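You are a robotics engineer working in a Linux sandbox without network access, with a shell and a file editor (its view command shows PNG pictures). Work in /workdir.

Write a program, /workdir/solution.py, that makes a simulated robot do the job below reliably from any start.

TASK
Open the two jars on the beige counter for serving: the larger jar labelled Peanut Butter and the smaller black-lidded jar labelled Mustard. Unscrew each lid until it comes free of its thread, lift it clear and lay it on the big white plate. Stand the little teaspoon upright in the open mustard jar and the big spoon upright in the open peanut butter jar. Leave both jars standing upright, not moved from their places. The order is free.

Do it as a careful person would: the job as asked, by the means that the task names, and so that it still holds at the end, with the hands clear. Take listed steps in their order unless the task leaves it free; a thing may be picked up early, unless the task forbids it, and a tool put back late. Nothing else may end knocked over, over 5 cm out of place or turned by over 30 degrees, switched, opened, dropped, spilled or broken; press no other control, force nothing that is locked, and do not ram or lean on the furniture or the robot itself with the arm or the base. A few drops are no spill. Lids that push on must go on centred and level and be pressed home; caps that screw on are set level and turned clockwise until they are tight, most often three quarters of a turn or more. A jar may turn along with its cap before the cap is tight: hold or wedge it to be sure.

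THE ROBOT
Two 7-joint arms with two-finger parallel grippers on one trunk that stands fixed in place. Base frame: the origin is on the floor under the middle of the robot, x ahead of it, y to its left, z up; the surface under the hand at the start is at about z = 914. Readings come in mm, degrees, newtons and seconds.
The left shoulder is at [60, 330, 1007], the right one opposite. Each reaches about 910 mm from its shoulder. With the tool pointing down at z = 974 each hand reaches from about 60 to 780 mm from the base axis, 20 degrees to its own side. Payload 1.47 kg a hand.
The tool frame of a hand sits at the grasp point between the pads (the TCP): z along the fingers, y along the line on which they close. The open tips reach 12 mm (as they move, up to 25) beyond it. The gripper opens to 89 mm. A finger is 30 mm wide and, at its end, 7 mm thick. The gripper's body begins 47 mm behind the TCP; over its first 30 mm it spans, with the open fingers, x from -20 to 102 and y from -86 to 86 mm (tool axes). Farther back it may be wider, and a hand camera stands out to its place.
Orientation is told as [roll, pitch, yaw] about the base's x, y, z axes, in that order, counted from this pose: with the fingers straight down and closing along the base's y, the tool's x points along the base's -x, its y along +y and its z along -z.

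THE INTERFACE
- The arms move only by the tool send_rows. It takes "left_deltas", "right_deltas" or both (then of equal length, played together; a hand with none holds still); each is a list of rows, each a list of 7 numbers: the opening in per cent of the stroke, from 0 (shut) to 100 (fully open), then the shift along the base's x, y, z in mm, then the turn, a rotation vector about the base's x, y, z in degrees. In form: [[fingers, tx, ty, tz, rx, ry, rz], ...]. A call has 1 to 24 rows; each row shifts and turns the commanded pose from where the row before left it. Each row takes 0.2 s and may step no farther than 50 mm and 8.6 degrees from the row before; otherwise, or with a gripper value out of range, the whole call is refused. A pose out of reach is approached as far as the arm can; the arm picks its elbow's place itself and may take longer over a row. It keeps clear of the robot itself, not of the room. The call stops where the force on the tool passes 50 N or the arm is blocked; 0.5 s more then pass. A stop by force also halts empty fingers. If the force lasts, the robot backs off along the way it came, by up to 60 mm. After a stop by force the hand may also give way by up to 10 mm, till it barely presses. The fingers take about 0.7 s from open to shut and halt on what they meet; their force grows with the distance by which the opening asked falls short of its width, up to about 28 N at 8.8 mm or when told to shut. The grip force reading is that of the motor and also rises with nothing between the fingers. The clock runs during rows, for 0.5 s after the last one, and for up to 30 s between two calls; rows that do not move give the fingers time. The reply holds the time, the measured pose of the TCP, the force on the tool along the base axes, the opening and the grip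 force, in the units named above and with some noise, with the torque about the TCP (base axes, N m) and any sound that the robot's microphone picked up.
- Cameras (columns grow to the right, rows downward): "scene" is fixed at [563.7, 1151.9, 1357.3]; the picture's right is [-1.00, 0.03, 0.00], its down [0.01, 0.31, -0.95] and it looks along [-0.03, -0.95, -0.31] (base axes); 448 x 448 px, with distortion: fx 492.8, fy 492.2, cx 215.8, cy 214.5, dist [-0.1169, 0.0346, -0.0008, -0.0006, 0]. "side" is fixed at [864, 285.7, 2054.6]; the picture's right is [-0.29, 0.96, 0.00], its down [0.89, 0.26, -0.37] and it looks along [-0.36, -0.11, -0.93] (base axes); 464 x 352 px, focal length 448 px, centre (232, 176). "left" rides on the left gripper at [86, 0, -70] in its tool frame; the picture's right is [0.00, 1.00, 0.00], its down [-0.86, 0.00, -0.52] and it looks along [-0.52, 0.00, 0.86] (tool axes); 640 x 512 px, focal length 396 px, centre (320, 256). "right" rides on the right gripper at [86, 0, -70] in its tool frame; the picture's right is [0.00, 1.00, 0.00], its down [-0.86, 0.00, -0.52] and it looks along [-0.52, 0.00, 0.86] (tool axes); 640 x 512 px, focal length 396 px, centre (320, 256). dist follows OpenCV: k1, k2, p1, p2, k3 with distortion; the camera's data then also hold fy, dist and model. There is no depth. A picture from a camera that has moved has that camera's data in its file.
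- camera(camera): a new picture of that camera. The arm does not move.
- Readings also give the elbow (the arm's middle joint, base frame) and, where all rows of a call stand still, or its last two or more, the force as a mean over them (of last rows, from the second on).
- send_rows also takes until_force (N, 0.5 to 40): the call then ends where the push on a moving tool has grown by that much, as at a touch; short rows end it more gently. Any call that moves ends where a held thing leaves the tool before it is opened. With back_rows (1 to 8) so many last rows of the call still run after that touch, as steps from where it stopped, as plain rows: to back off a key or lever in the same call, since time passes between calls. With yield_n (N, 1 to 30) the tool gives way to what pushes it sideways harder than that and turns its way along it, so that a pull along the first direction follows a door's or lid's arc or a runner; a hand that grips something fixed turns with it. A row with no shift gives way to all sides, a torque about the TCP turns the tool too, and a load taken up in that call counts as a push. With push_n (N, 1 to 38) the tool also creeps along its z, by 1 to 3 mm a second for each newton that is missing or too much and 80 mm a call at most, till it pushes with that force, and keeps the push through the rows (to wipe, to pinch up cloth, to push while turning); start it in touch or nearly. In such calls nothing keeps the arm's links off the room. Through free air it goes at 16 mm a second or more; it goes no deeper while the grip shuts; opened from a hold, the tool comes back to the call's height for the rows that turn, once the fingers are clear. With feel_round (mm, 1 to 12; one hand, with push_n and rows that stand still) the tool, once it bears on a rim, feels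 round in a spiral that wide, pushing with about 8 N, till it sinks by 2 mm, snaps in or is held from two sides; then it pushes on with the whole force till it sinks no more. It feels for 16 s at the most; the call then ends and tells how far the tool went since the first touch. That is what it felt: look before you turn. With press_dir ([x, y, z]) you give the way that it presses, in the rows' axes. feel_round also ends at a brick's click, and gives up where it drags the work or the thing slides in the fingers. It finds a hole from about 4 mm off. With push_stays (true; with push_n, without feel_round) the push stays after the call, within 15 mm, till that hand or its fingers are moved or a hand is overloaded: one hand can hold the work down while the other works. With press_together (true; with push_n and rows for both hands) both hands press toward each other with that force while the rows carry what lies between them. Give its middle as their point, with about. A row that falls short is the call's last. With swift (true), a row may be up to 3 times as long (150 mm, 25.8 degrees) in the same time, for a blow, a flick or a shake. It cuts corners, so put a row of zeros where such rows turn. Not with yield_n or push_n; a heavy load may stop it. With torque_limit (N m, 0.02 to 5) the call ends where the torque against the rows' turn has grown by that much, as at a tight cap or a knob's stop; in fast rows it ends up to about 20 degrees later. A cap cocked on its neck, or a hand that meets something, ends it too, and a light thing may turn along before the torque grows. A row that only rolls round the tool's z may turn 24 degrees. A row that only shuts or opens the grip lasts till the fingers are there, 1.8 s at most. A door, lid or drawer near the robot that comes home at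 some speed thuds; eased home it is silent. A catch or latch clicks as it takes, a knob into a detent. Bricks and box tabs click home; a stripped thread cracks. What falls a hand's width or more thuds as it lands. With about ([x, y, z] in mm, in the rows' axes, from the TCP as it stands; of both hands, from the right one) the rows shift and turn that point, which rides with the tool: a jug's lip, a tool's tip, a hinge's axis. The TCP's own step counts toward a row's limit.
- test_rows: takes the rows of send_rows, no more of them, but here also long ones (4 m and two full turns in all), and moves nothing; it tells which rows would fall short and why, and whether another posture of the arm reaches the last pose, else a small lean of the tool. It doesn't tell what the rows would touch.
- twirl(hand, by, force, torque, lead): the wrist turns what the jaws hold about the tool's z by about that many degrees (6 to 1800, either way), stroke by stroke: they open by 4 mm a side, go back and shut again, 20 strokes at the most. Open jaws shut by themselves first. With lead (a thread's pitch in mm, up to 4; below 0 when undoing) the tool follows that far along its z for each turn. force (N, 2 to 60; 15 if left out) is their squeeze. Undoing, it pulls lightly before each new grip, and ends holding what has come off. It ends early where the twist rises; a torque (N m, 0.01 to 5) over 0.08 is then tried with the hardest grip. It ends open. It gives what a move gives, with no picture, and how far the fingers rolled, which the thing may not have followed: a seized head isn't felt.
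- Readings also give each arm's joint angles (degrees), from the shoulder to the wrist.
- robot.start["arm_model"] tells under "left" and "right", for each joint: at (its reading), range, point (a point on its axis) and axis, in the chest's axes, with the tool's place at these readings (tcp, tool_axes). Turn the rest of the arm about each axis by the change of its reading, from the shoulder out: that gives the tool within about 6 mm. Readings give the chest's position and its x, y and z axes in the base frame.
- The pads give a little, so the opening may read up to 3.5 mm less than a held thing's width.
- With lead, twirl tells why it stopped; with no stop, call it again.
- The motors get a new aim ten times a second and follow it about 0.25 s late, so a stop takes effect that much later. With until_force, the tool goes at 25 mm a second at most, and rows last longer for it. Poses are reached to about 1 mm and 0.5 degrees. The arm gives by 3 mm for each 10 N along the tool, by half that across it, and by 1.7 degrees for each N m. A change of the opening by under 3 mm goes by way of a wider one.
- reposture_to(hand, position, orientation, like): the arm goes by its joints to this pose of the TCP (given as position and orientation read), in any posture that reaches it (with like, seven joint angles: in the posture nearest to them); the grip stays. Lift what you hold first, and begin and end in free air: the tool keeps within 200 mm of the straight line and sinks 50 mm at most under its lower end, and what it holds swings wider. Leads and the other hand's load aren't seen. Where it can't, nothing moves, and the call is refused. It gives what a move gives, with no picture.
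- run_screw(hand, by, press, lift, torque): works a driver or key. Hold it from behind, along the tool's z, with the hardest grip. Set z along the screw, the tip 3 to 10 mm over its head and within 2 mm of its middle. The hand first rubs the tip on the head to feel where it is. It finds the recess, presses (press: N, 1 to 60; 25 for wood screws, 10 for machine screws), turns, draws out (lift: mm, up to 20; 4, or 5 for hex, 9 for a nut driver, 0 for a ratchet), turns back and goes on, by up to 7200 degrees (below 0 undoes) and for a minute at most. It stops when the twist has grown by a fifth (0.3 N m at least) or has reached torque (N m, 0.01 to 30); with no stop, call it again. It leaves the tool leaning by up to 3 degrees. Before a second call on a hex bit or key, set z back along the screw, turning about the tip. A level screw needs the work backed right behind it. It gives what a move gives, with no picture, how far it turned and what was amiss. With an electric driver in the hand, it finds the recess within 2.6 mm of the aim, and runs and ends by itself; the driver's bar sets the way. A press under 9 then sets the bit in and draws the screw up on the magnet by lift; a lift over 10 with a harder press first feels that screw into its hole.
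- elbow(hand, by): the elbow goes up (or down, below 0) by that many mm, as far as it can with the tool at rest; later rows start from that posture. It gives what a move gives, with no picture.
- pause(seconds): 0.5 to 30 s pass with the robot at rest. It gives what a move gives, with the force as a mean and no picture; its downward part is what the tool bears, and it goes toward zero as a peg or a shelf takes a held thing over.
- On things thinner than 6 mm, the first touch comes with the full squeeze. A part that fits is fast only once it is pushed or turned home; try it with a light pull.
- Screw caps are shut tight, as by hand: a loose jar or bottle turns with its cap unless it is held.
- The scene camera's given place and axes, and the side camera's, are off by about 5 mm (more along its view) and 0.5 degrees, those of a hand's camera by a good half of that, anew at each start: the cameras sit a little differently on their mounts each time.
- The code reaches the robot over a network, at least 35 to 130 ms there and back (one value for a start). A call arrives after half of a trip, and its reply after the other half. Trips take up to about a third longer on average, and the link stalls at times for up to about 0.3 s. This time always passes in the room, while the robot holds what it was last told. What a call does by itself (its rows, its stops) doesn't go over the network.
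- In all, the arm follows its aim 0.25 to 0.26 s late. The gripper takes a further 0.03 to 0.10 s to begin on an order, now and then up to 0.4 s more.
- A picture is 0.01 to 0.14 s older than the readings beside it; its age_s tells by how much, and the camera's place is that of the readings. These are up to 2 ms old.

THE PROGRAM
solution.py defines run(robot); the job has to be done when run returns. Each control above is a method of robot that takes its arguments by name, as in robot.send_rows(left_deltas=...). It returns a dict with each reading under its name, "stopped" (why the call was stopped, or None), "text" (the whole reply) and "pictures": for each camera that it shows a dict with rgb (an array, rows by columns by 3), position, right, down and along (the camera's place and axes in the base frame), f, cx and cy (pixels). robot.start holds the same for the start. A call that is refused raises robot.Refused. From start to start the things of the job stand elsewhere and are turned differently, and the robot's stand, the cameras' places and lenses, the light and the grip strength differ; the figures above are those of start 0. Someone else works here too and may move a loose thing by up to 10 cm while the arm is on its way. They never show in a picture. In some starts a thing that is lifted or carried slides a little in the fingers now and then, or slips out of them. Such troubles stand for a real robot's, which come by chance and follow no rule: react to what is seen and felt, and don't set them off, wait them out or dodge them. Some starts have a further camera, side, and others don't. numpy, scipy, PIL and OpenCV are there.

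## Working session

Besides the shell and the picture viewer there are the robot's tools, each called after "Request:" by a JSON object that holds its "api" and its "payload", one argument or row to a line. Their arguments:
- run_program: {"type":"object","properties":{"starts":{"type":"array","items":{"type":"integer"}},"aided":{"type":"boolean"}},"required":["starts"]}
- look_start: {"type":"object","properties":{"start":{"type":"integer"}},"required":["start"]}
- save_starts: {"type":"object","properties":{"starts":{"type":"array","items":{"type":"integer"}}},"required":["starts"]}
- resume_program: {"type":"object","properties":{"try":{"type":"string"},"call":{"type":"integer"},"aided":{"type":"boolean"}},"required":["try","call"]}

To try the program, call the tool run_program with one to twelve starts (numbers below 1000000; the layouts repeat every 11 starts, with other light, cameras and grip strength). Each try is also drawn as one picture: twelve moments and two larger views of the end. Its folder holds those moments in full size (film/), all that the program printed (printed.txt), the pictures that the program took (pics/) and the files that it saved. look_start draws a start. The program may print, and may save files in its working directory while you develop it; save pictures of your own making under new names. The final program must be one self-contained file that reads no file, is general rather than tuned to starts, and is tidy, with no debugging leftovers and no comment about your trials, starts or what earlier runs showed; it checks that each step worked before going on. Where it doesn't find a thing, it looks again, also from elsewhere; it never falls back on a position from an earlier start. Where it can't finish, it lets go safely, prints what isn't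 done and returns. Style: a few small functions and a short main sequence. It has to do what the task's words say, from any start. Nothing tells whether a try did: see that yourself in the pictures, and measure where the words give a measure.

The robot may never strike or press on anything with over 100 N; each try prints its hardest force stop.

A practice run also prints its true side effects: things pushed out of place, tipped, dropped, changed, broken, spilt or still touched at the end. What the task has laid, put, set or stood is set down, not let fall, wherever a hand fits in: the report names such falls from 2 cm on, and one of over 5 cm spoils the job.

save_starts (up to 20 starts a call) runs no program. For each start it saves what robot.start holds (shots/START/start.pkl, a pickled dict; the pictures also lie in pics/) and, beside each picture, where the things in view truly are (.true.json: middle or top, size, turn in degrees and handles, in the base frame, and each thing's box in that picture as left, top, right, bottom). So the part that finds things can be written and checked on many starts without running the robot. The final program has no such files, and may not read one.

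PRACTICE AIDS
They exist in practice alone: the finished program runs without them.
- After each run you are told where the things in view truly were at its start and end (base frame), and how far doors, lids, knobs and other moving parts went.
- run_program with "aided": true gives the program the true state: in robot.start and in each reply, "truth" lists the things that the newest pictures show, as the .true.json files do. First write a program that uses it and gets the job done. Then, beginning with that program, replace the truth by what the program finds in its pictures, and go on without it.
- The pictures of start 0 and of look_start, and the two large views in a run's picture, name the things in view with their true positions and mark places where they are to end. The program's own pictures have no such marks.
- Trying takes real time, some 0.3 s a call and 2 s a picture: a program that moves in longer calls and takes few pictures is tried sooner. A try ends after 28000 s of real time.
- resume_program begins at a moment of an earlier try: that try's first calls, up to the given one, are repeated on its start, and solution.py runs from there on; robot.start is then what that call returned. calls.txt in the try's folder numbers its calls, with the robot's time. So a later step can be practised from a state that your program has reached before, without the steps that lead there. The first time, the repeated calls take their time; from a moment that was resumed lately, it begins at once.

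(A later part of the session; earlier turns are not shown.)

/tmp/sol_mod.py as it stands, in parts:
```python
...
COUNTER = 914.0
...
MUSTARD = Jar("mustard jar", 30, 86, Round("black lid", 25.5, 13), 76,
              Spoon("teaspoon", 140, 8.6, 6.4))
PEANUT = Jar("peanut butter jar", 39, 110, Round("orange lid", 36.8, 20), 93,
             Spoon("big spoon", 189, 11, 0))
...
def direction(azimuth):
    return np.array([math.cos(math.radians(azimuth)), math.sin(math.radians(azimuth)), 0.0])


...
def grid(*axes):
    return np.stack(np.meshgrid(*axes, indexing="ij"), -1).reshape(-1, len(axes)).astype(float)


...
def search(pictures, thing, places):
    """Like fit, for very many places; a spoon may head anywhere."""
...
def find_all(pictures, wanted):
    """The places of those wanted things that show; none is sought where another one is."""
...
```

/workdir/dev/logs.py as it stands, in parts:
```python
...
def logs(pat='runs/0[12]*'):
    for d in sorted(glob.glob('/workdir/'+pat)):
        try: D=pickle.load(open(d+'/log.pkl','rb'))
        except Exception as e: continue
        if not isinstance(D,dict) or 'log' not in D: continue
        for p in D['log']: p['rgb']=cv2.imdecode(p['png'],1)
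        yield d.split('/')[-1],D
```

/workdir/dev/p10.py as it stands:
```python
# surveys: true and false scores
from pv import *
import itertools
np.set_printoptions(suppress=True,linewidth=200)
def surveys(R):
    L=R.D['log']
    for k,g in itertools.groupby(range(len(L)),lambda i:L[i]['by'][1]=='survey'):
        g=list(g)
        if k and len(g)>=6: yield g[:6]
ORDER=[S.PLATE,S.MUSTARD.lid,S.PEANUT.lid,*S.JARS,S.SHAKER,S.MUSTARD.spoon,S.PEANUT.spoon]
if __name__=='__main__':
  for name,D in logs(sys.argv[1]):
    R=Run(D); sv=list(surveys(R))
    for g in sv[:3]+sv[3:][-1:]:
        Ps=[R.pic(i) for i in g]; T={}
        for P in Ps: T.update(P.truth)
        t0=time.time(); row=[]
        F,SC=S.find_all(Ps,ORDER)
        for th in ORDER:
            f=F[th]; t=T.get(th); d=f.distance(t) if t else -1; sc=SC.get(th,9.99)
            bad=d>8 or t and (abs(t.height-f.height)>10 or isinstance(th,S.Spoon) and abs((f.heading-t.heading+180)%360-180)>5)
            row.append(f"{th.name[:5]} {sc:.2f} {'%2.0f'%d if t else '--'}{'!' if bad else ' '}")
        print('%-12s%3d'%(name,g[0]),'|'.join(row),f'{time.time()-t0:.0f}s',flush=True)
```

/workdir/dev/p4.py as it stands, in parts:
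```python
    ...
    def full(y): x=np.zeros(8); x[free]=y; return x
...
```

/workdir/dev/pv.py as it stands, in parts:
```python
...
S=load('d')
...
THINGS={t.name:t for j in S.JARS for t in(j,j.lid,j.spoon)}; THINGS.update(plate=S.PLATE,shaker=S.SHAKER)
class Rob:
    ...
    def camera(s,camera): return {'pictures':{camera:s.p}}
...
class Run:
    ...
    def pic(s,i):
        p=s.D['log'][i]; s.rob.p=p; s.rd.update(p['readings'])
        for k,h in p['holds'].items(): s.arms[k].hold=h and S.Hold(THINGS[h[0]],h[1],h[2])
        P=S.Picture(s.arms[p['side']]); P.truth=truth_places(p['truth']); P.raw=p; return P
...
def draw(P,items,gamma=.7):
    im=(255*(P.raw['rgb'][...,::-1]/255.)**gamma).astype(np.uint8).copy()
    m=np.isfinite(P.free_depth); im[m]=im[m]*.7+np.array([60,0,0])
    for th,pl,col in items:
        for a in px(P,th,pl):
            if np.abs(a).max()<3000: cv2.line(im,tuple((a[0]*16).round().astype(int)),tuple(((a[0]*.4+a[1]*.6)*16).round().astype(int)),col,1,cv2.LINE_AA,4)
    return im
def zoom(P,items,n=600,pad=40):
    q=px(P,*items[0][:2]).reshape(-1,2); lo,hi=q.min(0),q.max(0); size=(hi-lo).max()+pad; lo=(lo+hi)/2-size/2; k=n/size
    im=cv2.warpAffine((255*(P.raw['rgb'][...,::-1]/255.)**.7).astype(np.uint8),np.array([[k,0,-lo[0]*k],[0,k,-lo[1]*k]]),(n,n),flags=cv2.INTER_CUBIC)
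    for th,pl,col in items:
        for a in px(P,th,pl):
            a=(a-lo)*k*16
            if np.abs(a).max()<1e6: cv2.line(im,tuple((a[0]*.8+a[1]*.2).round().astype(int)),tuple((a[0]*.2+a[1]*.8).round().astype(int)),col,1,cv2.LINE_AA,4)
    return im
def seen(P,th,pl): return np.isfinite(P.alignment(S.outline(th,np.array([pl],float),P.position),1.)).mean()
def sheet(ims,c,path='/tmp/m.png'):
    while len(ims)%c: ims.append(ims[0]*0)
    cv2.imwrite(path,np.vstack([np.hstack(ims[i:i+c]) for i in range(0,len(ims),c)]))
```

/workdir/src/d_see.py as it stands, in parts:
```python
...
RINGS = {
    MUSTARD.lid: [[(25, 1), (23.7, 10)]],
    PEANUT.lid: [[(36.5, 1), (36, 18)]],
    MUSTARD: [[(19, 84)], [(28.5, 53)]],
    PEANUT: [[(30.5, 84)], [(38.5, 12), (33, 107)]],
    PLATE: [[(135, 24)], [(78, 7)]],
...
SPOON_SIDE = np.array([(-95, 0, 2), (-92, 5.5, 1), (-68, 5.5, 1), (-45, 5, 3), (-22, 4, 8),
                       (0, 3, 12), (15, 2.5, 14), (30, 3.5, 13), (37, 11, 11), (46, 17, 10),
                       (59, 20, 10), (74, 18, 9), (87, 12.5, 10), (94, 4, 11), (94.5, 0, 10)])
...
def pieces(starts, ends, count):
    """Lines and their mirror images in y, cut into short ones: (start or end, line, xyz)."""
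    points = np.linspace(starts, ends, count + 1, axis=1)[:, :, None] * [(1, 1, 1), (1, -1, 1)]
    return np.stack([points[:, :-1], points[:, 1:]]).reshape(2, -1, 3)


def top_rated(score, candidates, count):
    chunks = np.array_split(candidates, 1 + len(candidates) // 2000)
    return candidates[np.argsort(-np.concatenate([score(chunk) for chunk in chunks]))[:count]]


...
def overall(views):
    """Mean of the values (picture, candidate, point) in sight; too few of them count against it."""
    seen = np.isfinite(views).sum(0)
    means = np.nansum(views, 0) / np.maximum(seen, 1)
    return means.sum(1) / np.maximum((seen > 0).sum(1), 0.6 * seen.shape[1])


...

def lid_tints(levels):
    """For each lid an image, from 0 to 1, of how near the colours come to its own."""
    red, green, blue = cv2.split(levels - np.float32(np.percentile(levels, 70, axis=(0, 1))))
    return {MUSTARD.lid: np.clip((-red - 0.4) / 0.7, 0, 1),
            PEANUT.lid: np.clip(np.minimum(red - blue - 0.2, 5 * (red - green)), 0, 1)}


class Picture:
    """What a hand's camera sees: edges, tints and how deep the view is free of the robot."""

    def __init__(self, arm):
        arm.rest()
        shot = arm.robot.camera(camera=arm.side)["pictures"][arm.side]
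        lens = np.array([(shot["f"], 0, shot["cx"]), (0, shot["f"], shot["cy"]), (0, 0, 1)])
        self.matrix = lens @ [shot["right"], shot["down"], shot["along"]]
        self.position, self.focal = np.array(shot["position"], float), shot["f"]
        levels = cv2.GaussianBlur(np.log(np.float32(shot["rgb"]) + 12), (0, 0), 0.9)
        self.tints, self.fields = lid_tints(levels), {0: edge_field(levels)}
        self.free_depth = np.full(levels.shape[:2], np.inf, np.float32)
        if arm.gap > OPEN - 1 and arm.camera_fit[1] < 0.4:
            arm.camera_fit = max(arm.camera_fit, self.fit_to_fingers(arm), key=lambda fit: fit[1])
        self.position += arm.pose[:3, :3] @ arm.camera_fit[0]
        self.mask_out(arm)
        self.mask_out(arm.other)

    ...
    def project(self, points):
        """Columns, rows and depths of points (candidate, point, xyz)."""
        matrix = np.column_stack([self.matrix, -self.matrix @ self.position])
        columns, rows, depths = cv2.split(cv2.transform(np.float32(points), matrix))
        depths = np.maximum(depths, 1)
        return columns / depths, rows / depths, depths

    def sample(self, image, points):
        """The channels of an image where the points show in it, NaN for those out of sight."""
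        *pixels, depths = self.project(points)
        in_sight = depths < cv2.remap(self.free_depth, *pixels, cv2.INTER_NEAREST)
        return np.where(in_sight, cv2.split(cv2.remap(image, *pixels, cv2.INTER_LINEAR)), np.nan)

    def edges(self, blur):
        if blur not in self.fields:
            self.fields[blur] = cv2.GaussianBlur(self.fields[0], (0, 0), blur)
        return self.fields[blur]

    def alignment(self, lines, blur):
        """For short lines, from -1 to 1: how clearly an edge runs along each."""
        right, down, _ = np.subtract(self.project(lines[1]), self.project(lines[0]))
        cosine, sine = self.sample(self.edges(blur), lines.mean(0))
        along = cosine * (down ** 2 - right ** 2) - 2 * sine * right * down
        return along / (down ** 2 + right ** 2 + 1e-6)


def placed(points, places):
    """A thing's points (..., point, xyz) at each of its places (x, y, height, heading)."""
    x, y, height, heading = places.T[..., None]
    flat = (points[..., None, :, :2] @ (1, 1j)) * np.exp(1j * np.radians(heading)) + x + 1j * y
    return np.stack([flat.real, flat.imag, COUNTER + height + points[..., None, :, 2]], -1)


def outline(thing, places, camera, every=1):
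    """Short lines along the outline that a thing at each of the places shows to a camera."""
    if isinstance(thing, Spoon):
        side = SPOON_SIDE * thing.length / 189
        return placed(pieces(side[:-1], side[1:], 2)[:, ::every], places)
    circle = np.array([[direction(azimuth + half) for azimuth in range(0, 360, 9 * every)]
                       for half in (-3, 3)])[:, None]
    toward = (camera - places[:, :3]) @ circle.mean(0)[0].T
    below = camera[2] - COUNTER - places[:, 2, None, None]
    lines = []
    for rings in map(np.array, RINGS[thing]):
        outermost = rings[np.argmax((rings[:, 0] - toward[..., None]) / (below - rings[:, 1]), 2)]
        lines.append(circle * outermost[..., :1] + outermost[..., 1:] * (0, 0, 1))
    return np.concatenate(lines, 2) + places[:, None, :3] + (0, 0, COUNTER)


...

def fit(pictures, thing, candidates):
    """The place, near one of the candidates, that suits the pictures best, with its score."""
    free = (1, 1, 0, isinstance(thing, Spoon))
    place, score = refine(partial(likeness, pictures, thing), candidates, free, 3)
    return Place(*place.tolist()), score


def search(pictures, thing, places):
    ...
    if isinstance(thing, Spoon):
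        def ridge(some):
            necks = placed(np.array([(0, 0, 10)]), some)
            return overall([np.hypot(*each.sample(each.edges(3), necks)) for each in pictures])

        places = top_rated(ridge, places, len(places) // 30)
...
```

View /tmp/m.png

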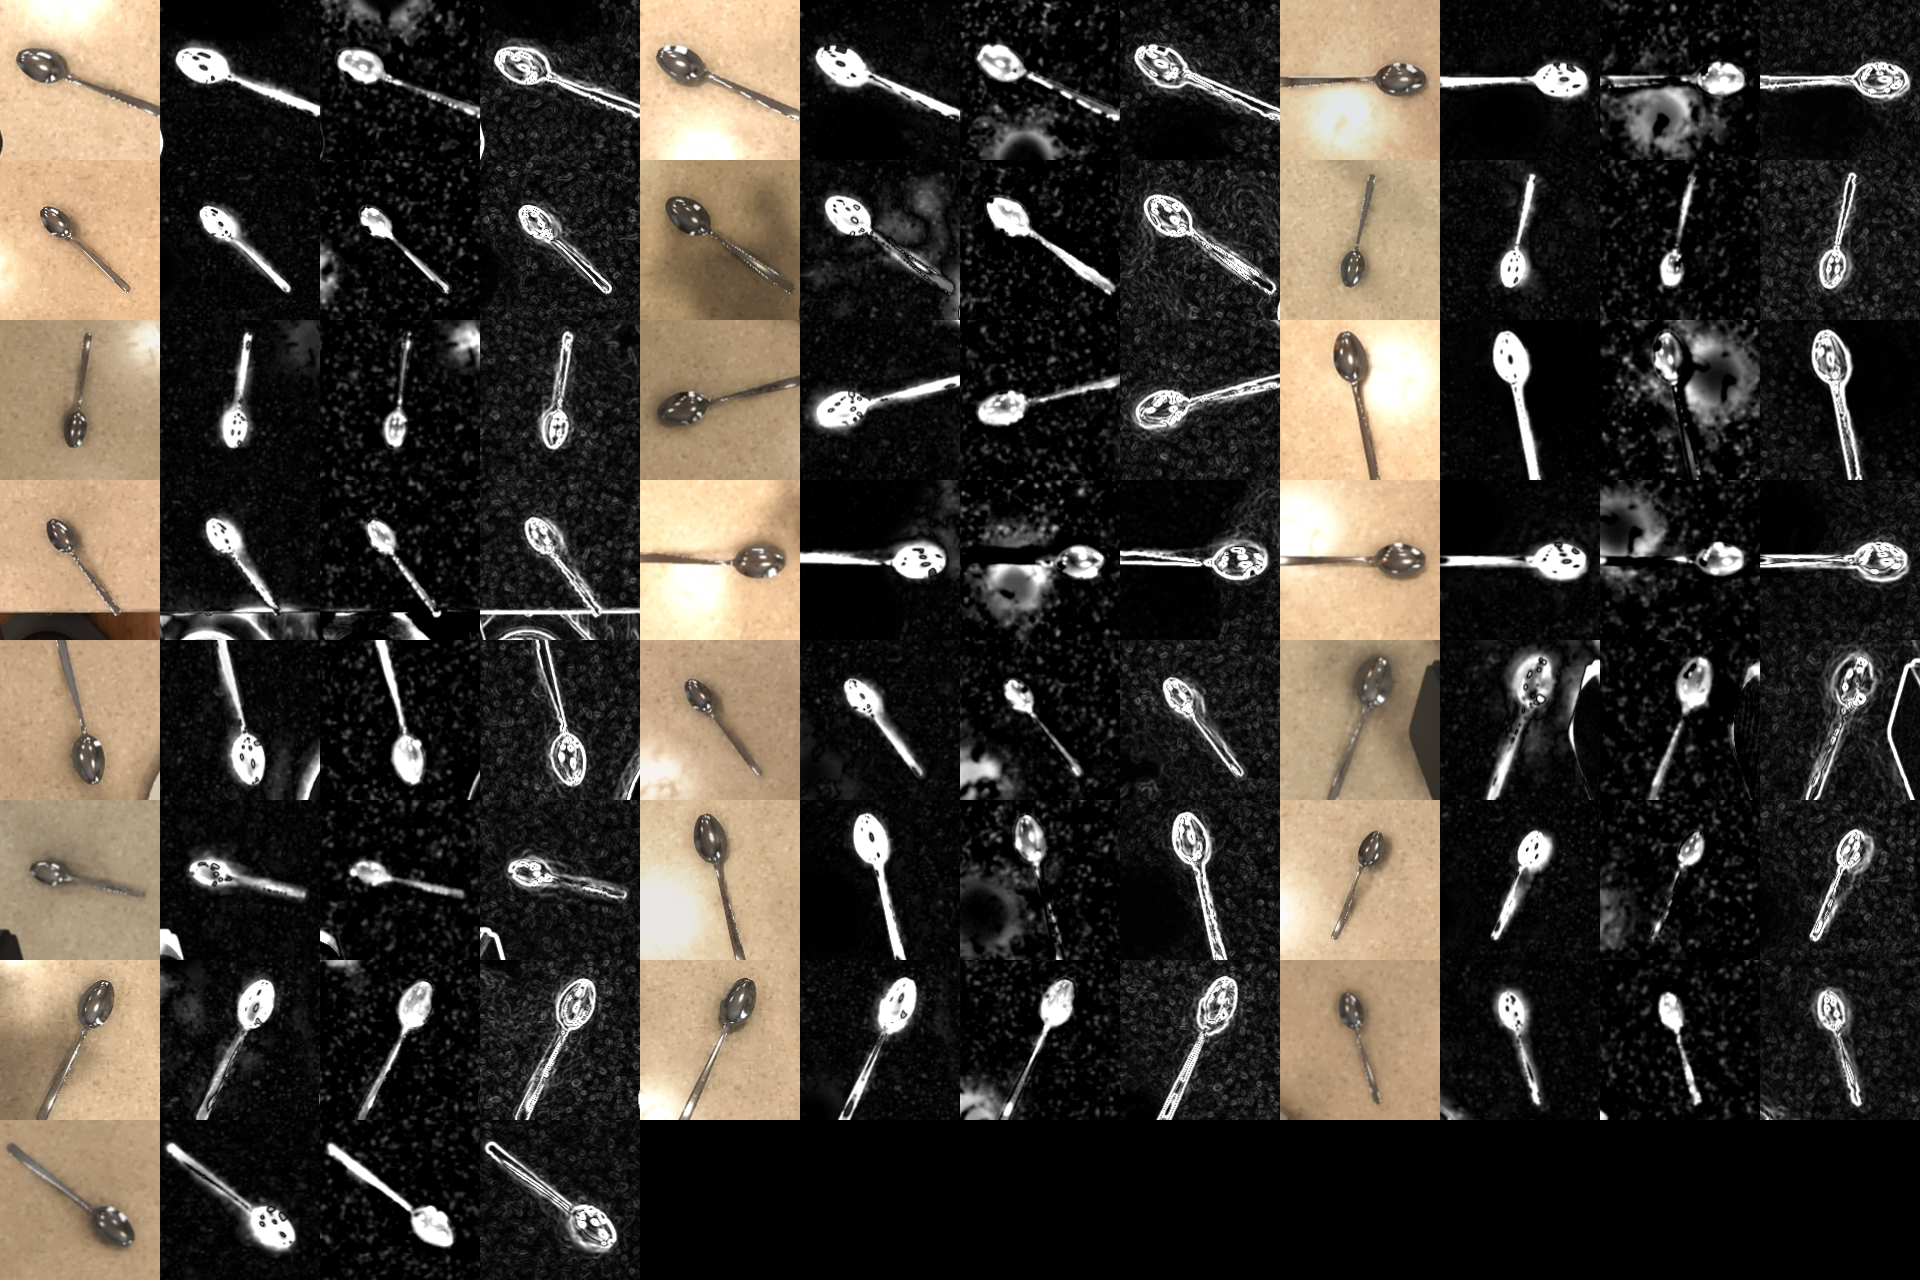

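```bash
cd /workdir; python - <<'E'
p='src/d_see.py'; s=open(p).read()
a=s.index("def lid_tints"); b=s.index("class Picture")
s=s[:a]+'''def tints(levels):
    """For each lid and spoon an image, from 0 to 1, of how much the colours look like it."""
    red, green, blue = cv2.split(levels - np.float32(np.percentile(levels, 70, axis=(0, 1))))
    black = (-red - 0.4) / 0.7
    orange = np.minimum(red - blue - 0.2, 5 * (red - green))
    ground = cv2.medianBlur(np.uint8(np.exp(levels) - 11.5), 81)
    red, _, blue = cv2.split(levels - np.log(np.float32(ground) + 12))
    steel = np.linalg.norm([2 * red, 4 * (blue - red), *np.gradient(7 * red)], axis=0) - 0.25
    return {MUSTARD.lid: black.clip(0, 1), PEANUT.lid: orange.clip(0, 1),
            MUSTARD.spoon: steel.clip(0, 1), PEANUT.spoon: steel.clip(0, 1)}


'''+s[b:]
s=s.replace("lid_tints(levels)","tints(levels)")
a=s.index("def outline"); b=s.index("def fit(")
s=s[:a]+'''def outline(thing, places, camera, every=1, swell=0):
    """Short lines along the outline that a thing at each of the places shows to a camera."""
    if isinstance(thing, Spoon):
        outward = np.cross((0, 0, 1), np.gradient(SPOON_SIDE, axis=0))
        outward /= np.linalg.norm(outward, axis=1, keepdims=True)
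        side = SPOON_SIDE * thing.length / 189 + swell * outward
        side[:, 1] = side[:, 1].clip(0)
        return placed(pieces(side[:-1], side[1:], 2)[:, ::every], places)
    circle = np.array([[direction(azimuth + half) for azimuth in range(0, 360, 9 * every)]
                       for half in (-3, 3)])[:, None]
    toward = (camera - places[:, :3]) @ circle.mean(0)[0].T
    below = camera[2] - COUNTER - places[:, 2, None, None]
    lines = []
    for rings in map(np.array, RINGS[thing]):
        outermost = rings[np.argmax((rings[:, 0] - toward[..., None]) / (below - rings[:, 1]), 2)]
        lines.append(circle * (outermost[..., :1] + swell) + outermost[..., 1:] * (0, 0, 1))
    return np.concatenate(lines, 2) + places[:, None, :3] + (0, 0, COUNTER)


def agreement(picture, thing, places, step, every):
    """For each line of the outlines, how well edges and tints agree with it, give or take a step."""
    near = np.isfinite(picture.sample(None, placed(np.array(AROUND), places))).any((0, 2))
    near[0] = True
    lines = partial(outline, thing, places[near], picture.position, every)
    blur = max(0.6 * step, 0.5) * picture.focal / (picture.position[2] - COUNTER)
    values = picture.alignment(lines(), max(blur, 0.8))
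    if thing in picture.tints:
        inner, outer = (picture.sample(picture.tints[thing], lines(swell).mean(0))[0]
                        for swell in (-2 - step, 3 + step))
        values = (values + inner - outer) / 2
    result = np.full((len(places), values.shape[1]), np.nan)
    result[near] = values
    return result


def likeness(pictures, thing, places, step, every=1):
    """How well the pictures agree with a thing being at each of the places."""
    views = [agreement(picture, thing, places, step, every) for picture in pictures]
    if isinstance(thing, Spoon):
        handle, bowl = (overall(half).clip(0) for half in np.array_split(views, 2, axis=2))
        return np.sqrt(handle * bowl)
    return overall(views)


'''+s[b:]
s=s.replace("""    near = np.isfinite(picture.sample(None, placed(np.array(AROUND), places))).any((0, 2))
    near[0] = True
""","""    columns, rows, _ = picture.project(places[:, None, :3] + (0, 0, COUNTER))
    near = (np.hypot(columns - picture.centre[0], rows - picture.centre[1]) < 1.2 * picture.focal)[:, 0]
    near[0] = True
""").replace("""self.position, self.focal = np.array(shot["position"], float), shot["f"]""","""self.position = np.array(shot["position"], float)
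        self.focal, self.centre = shot["f"], (shot["cx"], shot["cy"])""")
s=s.replace("""        def ridge(some):
            necks = placed(np.array([(0, 0, 10)]), some)
            return overall([np.hypot(*each.sample(each.edges(3), necks)) for each in pictures])
""","""        def ridge(some):
            necks = placed(np.array([(0, 0, 10)]), some)
            return overall([np.hypot(*each.sample(each.edges(3), necks)) for each in pictures])
""")
open(p,'w').write(s)
E
cd dev; export OMP_NUM_THREADS=1 OPENBLAS_NUM_THREADS=1; (python p10.py 'runs/024_start[0-2]' > /tmp/a.txt &  python p10.py 'runs/024_start[346]' > /tmp/b.txt; wait); cat /tmp/a.txt /tmp/b.txt
```

```text
024_start3    0 plate 0.34  2 |black 0.56  1 |orang 0.48  2 |musta 9.99  1 |peanu 9.99  2 |shake 0.30  2 |teasp 0.57 869!|big s 0.63  3  33s
024_start3   20 plate 0.34  2 |black 0.69  2 |orang 0.48  2 |musta 0.34  2 |peanu 0.31  3 |shake 0.31  2 |teasp 0.53 -- |big s 0.54 --  37s
024_start4    0 plate 0.32  1 |black 0.57  1 |orang 0.46  1 |musta 9.99  1 |peanu 9.99  1 |shake 0.31  1 |teasp 0.62  5 |big s 0.62 564! 33s
024_start4   20 plate 0.33  0 |black 0.73 -- |orang 0.50  1 |musta 0.37  1 |peanu 0.29  1 |shake 0.30  1 |teasp 0.54 -- |big s 0.53 --  38s
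024_start6    0 plate 0.30  2 |black 0.56  1 |orang 0.45  1 |musta 9.99  1 |peanu 9.99  1 |shake 0.26  3 |teasp 0.38 653!|big s 0.46  9! 34s
024_start6   20 plate 0.31  1 |black 0.55  2 |orang 0.42  2 |musta 0.31  3 |peanu 0.23  1 |shake 0.26  3 |teasp 0.23 -- |big s 0.20 --  40sTraceback (most recent call last):
  File "/workdir/dev/p10.py", line 2, in <module>
    from pv import *
  File "/workdir/dev/pv.py", line 7, in <module>
    THINGS={t.name:t for j in S.JARS for t in(j,j.lid,j.spoon)}; THINGS.update(plate=S.PLATE,shaker=S.SHAKER)
                              ^^^^^^
AttributeError: module 'sol_mod' has no attribute 'JARS'
```

```bash
cd /workdir/dev; cat > load.py <<'E'
import glob,sys,pickle,json,types
def load(upto='z'):
    src=''.join(open(f).read() for f in sorted(glob.glob('/workdir/src/*.py')) if f.split('/')[-1][0]<=upto)
    m=types.ModuleType('sol_mod'); sys.modules['sol_mod']=m
    import linecache; linecache.cache['sol_mod.py']=(len(src),None,src.splitlines(True),'sol_mod.py')
    exec(compile(src,'sol_mod.py','exec'),m.__dict__)
    return m
def truth(s):
    th={}
    for f in glob.glob(f'/workdir/shots/{s}/pics/*.true.json'):
        for t in json.load(open(f))['things']:
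            n=t['name']
            if n=='lid': n='black lid' if t['size'][0]<60 else 'orange lid'
            th[n]=t
    return th
E
cat > p14.py <<'E'
from p10 import *
ims=[]
for spec in sys.argv[1:]:
    run,i0,k=spec.split(':'); i0=int(i0); th=THINGS[k.replace('_',' ')]
    for name,D in logs('runs/'+run):
        R=Run(D); R.pic(0);R.pic(1); Ps=[R.pic(i) for i in range(i0,i0+6)]
        f,sc=S.search(Ps,th,S.grid(range(320,1040,4),range(-700,820,4),[0],[0])); print(name,f,sc,[P.truth.get(th) for P in Ps if th in P.truth][:1])
        ims+=[draw(P,[(th,f,(0,255,0))]) for P in Ps if seen(P,th,f)>.1][:3]
sheet(ims,3)
E
python p14.py 024_start3:20:teaspoon 024_start4:20:big_spoon 024_start6:0:teaspoon 024_start6:0:big_spoon
```

```text
024_start3 Place(x=368.75, y=-158.875, height=0.0, heading=83.25) 0.5304412336692622 []
024_start4 Place(x=354.75, y=324.375, height=0.0, heading=266.75) 0.4286972606513089 []
024_start6 Place(x=532.375, y=323.25, height=0.0, heading=345.5) 0.3811200862775636 [Place(x=708.0, y=-306.0, height=0, heading=76.0)]
024_start6 Place(x=551.25, y=302.875, height=0.0, heading=335.25) 0.4586076897498042 [Place(x=555.0, y=311.0, height=0, heading=-18.0)]
```

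View /tmp/m.png

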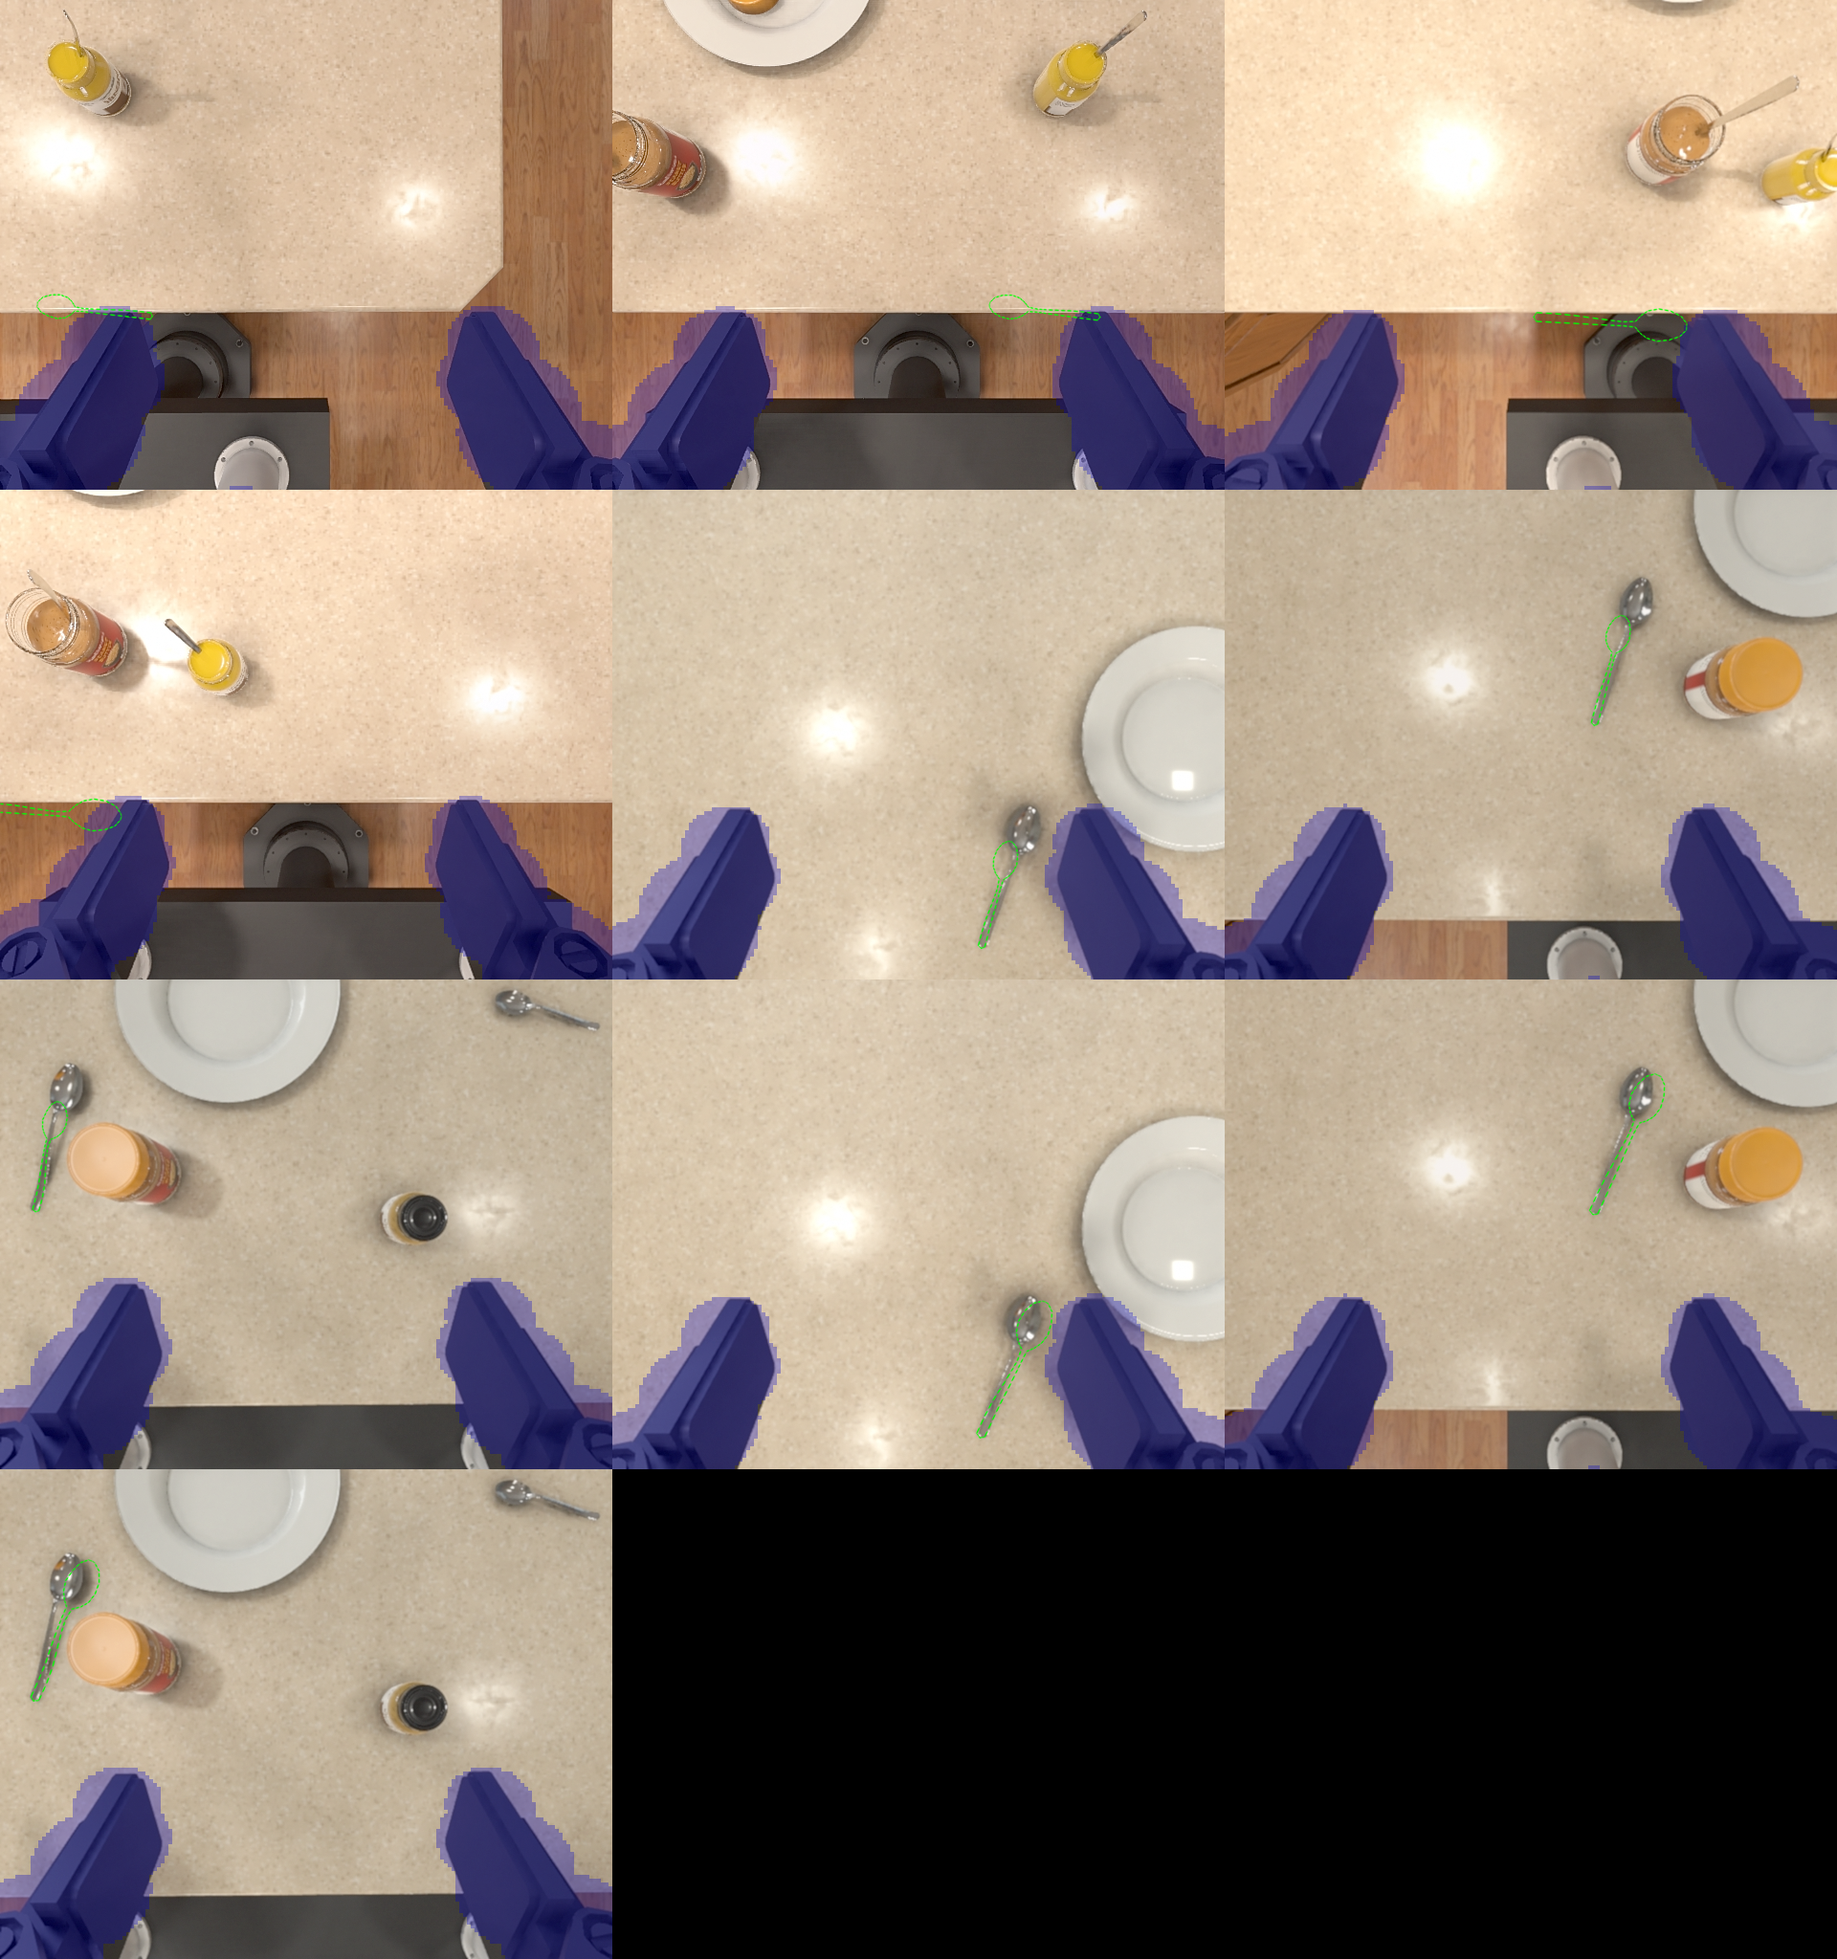

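```bash
cd /workdir; python - <<'E'
p='src/d_see.py'; s=open(p).read()
s=s.replace("""        handle, bowl = (overall(half).clip(0) for half in np.array_split(views, 2, axis=2))
        return np.sqrt(handle * bowl)
""","""        quarters = [overall(half[..., side::2])
                    for half in np.split(np.array(views), 2, axis=2) for side in (0, 1)]
        return np.clip(quarters, 0.01, 1).prod(0) ** 0.25
""")
a=s.index("        def ridge(some)"); b=s.index("    rough = ")
s=s[:a]+'''        def blob(spots):
            rings = [placed(np.array([radius * direction(azimuth) for azimuth in range(0, 360, 40)])
                            + (0, 0, 8), spots) for radius in (thing.length / 20, thing.length / 5)]
            inner, outer = (overall([each.sample(each.tints[thing], ring)[0] for each in pictures])
                            for ring in rings)
            return inner - outer

        behind = [(*direction(heading) * -thing.length / 3, heading) for heading in range(0, 360, 4)]
        places = (top_rated(blob, places, 600)[:, None] + behind).reshape(-1, 4)
'''+s[b:]
open(p,'w').write(s)
E
cd dev; export OMP_NUM_THREADS=1 OPENBLAS_NUM_THREADS=1; (python p10.py 'runs/024_start[0-2]' > /tmp/a.txt &  python p10.py 'runs/024_start[346]' > /tmp/b.txt; wait); cat /tmp/a.txt /tmp/b.txt
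```

```text
024_start0    0 plate 0.36  1 |black 0.58  1 |orang 0.39  1 |musta 9.99  1 |peanu 9.99  1 |shake 0.27  0 |teasp 0.49  1 |big s 0.54  2  22s
024_start0   20 plate 0.36  1 |black 0.71  1 |orang 0.55  1 |musta 0.37  2 |peanu 0.27  2 |shake 0.29  0 |teasp 0.24 -- |big s 0.14 --  23s
024_start1    0 plate 0.31  3 |black 0.61  3 |orang 0.44  2 |musta 9.99  3 |peanu 9.99  2 |shake 0.21  4 |teasp 0.48  4 |big s 0.62  1  20s
024_start1   23 plate 0.33  4 |black 0.74  3 |orang 0.42  4 |musta 0.31  3 |peanu 0.26  2 |shake 0.22  4 |teasp 0.28 -- |big s 0.21 --  24s
024_start2    0 plate 0.33  1 |black 0.63  1 |orang 0.52  1 |musta 9.99  1 |peanu 9.99  1 |shake 0.27 503!|teasp 0.52  1 |big s 0.45  3  20s
024_start2   20 plate 0.32  2 |black 0.58  2 |orang 0.46  2 |musta 0.34  2 |peanu 0.30  2 |shake 0.28 503!|teasp 0.23 -- |big s 0.21 --  25s
024_start3    0 plate 0.34  2 |black 0.56  1 |orang 0.48  2 |musta 9.99  1 |peanu 9.99  2 |shake 0.30  2 |teasp 0.50  1 |big s 0.47  3  18s
024_start3   20 plate 0.34  2 |black 0.69  2 |orang 0.48  2 |musta 0.34  2 |peanu 0.31  3 |shake 0.31  2 |teasp 0.22 -- |big s 0.15 --  23s
024_start4    0 plate 0.32  1 |black 0.57  1 |orang 0.46  1 |musta 9.99  1 |peanu 9.99  1 |shake 0.31  1 |teasp 0.51  0 |big s 0.48  1  20s
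024_start4   20 plate 0.33  0 |black 0.73 -- |orang 0.50  1 |musta 0.37  1 |peanu 0.29  1 |shake 0.30  1 |teasp 0.25 -- |big s 0.17 --  24s
024_start6    0 plate 0.30  2 |black 0.56  1 |orang 0.45  1 |musta 9.99  1 |peanu 9.99  1 |shake 0.26  3 |teasp 0.35  4 |big s 0.30  1  20s
024_start6   20 plate 0.31  1 |black 0.55  2 |orang 0.42  2 |musta 0.31  3 |peanu 0.23  1 |shake 0.26  3 |teasp 0.15 -- |big s 0.10 --  26s
```

```bash
cd /workdir/dev; cat > p14.py <<'E'
from p10 import *
ims=[]
for spec in sys.argv[1:]:
    run,i0,k=spec.split(':'); i0=int(i0); th=THINGS[k.replace('_',' ')]
    for name,D in logs('runs/'+run):
        R=Run(D); R.pic(0);R.pic(1); Ps=[R.pic(i) for i in range(i0,i0+6)]
        F,SC=S.find_all(Ps,ORDER[:6]+[th]*(th!=S.SHAKER)); f=F[th]; print(name,f,SC[th],[P.truth.get(th) for P in Ps if th in P.truth][:1],[round(float(S.likeness(Ps,th,np.array([f]),st)[0]),2) for st in (.4,1,2,3)])
        for P in [P for P in Ps if seen(P,th,f)>.3][:2]:
            ims.append(zoom(P,[(th,f,(0,255,0))],400,80))
            if th in P.tints: Q=P.raw; P.raw={'rgb':np.dstack([P.tints[th]*255]*3)}; ims.append(zoom(P,[(th,f,(0,255,0))],400,80)); P.raw=Q
sheet(ims,4,'/tmp/m%s.png'%len(sys.argv))
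E
export OMP_NUM_THREADS=1 OPENBLAS_NUM_THREADS=1; python p14.py 024_start1:23:teaspoon 024_start4:20:teaspoon 024_start2:0:shaker & python p14.py 024_start6:0:teaspoon 024_start6:0:big_spoon; wait; python -c "
import cv2,numpy as np
cv2.imwrite('/tmp/m.png',np.vstack([cv2.imread('/tmp/m4.png'),cv2.imread('/tmp/m3.png')]))"
```

```text
024_start6 Place(x=710.4603115386822, y=-303.15546722621315, height=0.0, heading=76.375) 0.35117768082462036 [Place(x=708.0, y=-306.0, height=0, heading=76.0)] [0.35, 0.39, 0.43, 0.45]
024_start6 Place(x=555.3155131558859, y=310.49015341647095, height=0.0, heading=341.375) 0.2969850102470626 [Place(x=555.0, y=311.0, height=0, heading=-18.0)] [0.3, 0.33, 0.38, 0.42]
024_start1 Place(x=405.2338791437882, y=-712.8630766047933, height=0.0, heading=167.0) 0.2817890174140465 [] [0.28, 0.3, 0.3, 0.3]
024_start4 Place(x=401.0012593211144, y=-643.1282448812948, height=0.0, heading=318.875) 0.25152157650806517 [] [0.25, 0.28, 0.3, 0.3]
024_start2 Place(x=349.875, y=-657.5, height=0.0, heading=0.0) 0.27071750156270963 [Place(x=750.0, y=-353.0, height=0.0, heading=0.0)] [0.27, 0.27, 0.25, 0.2]
```

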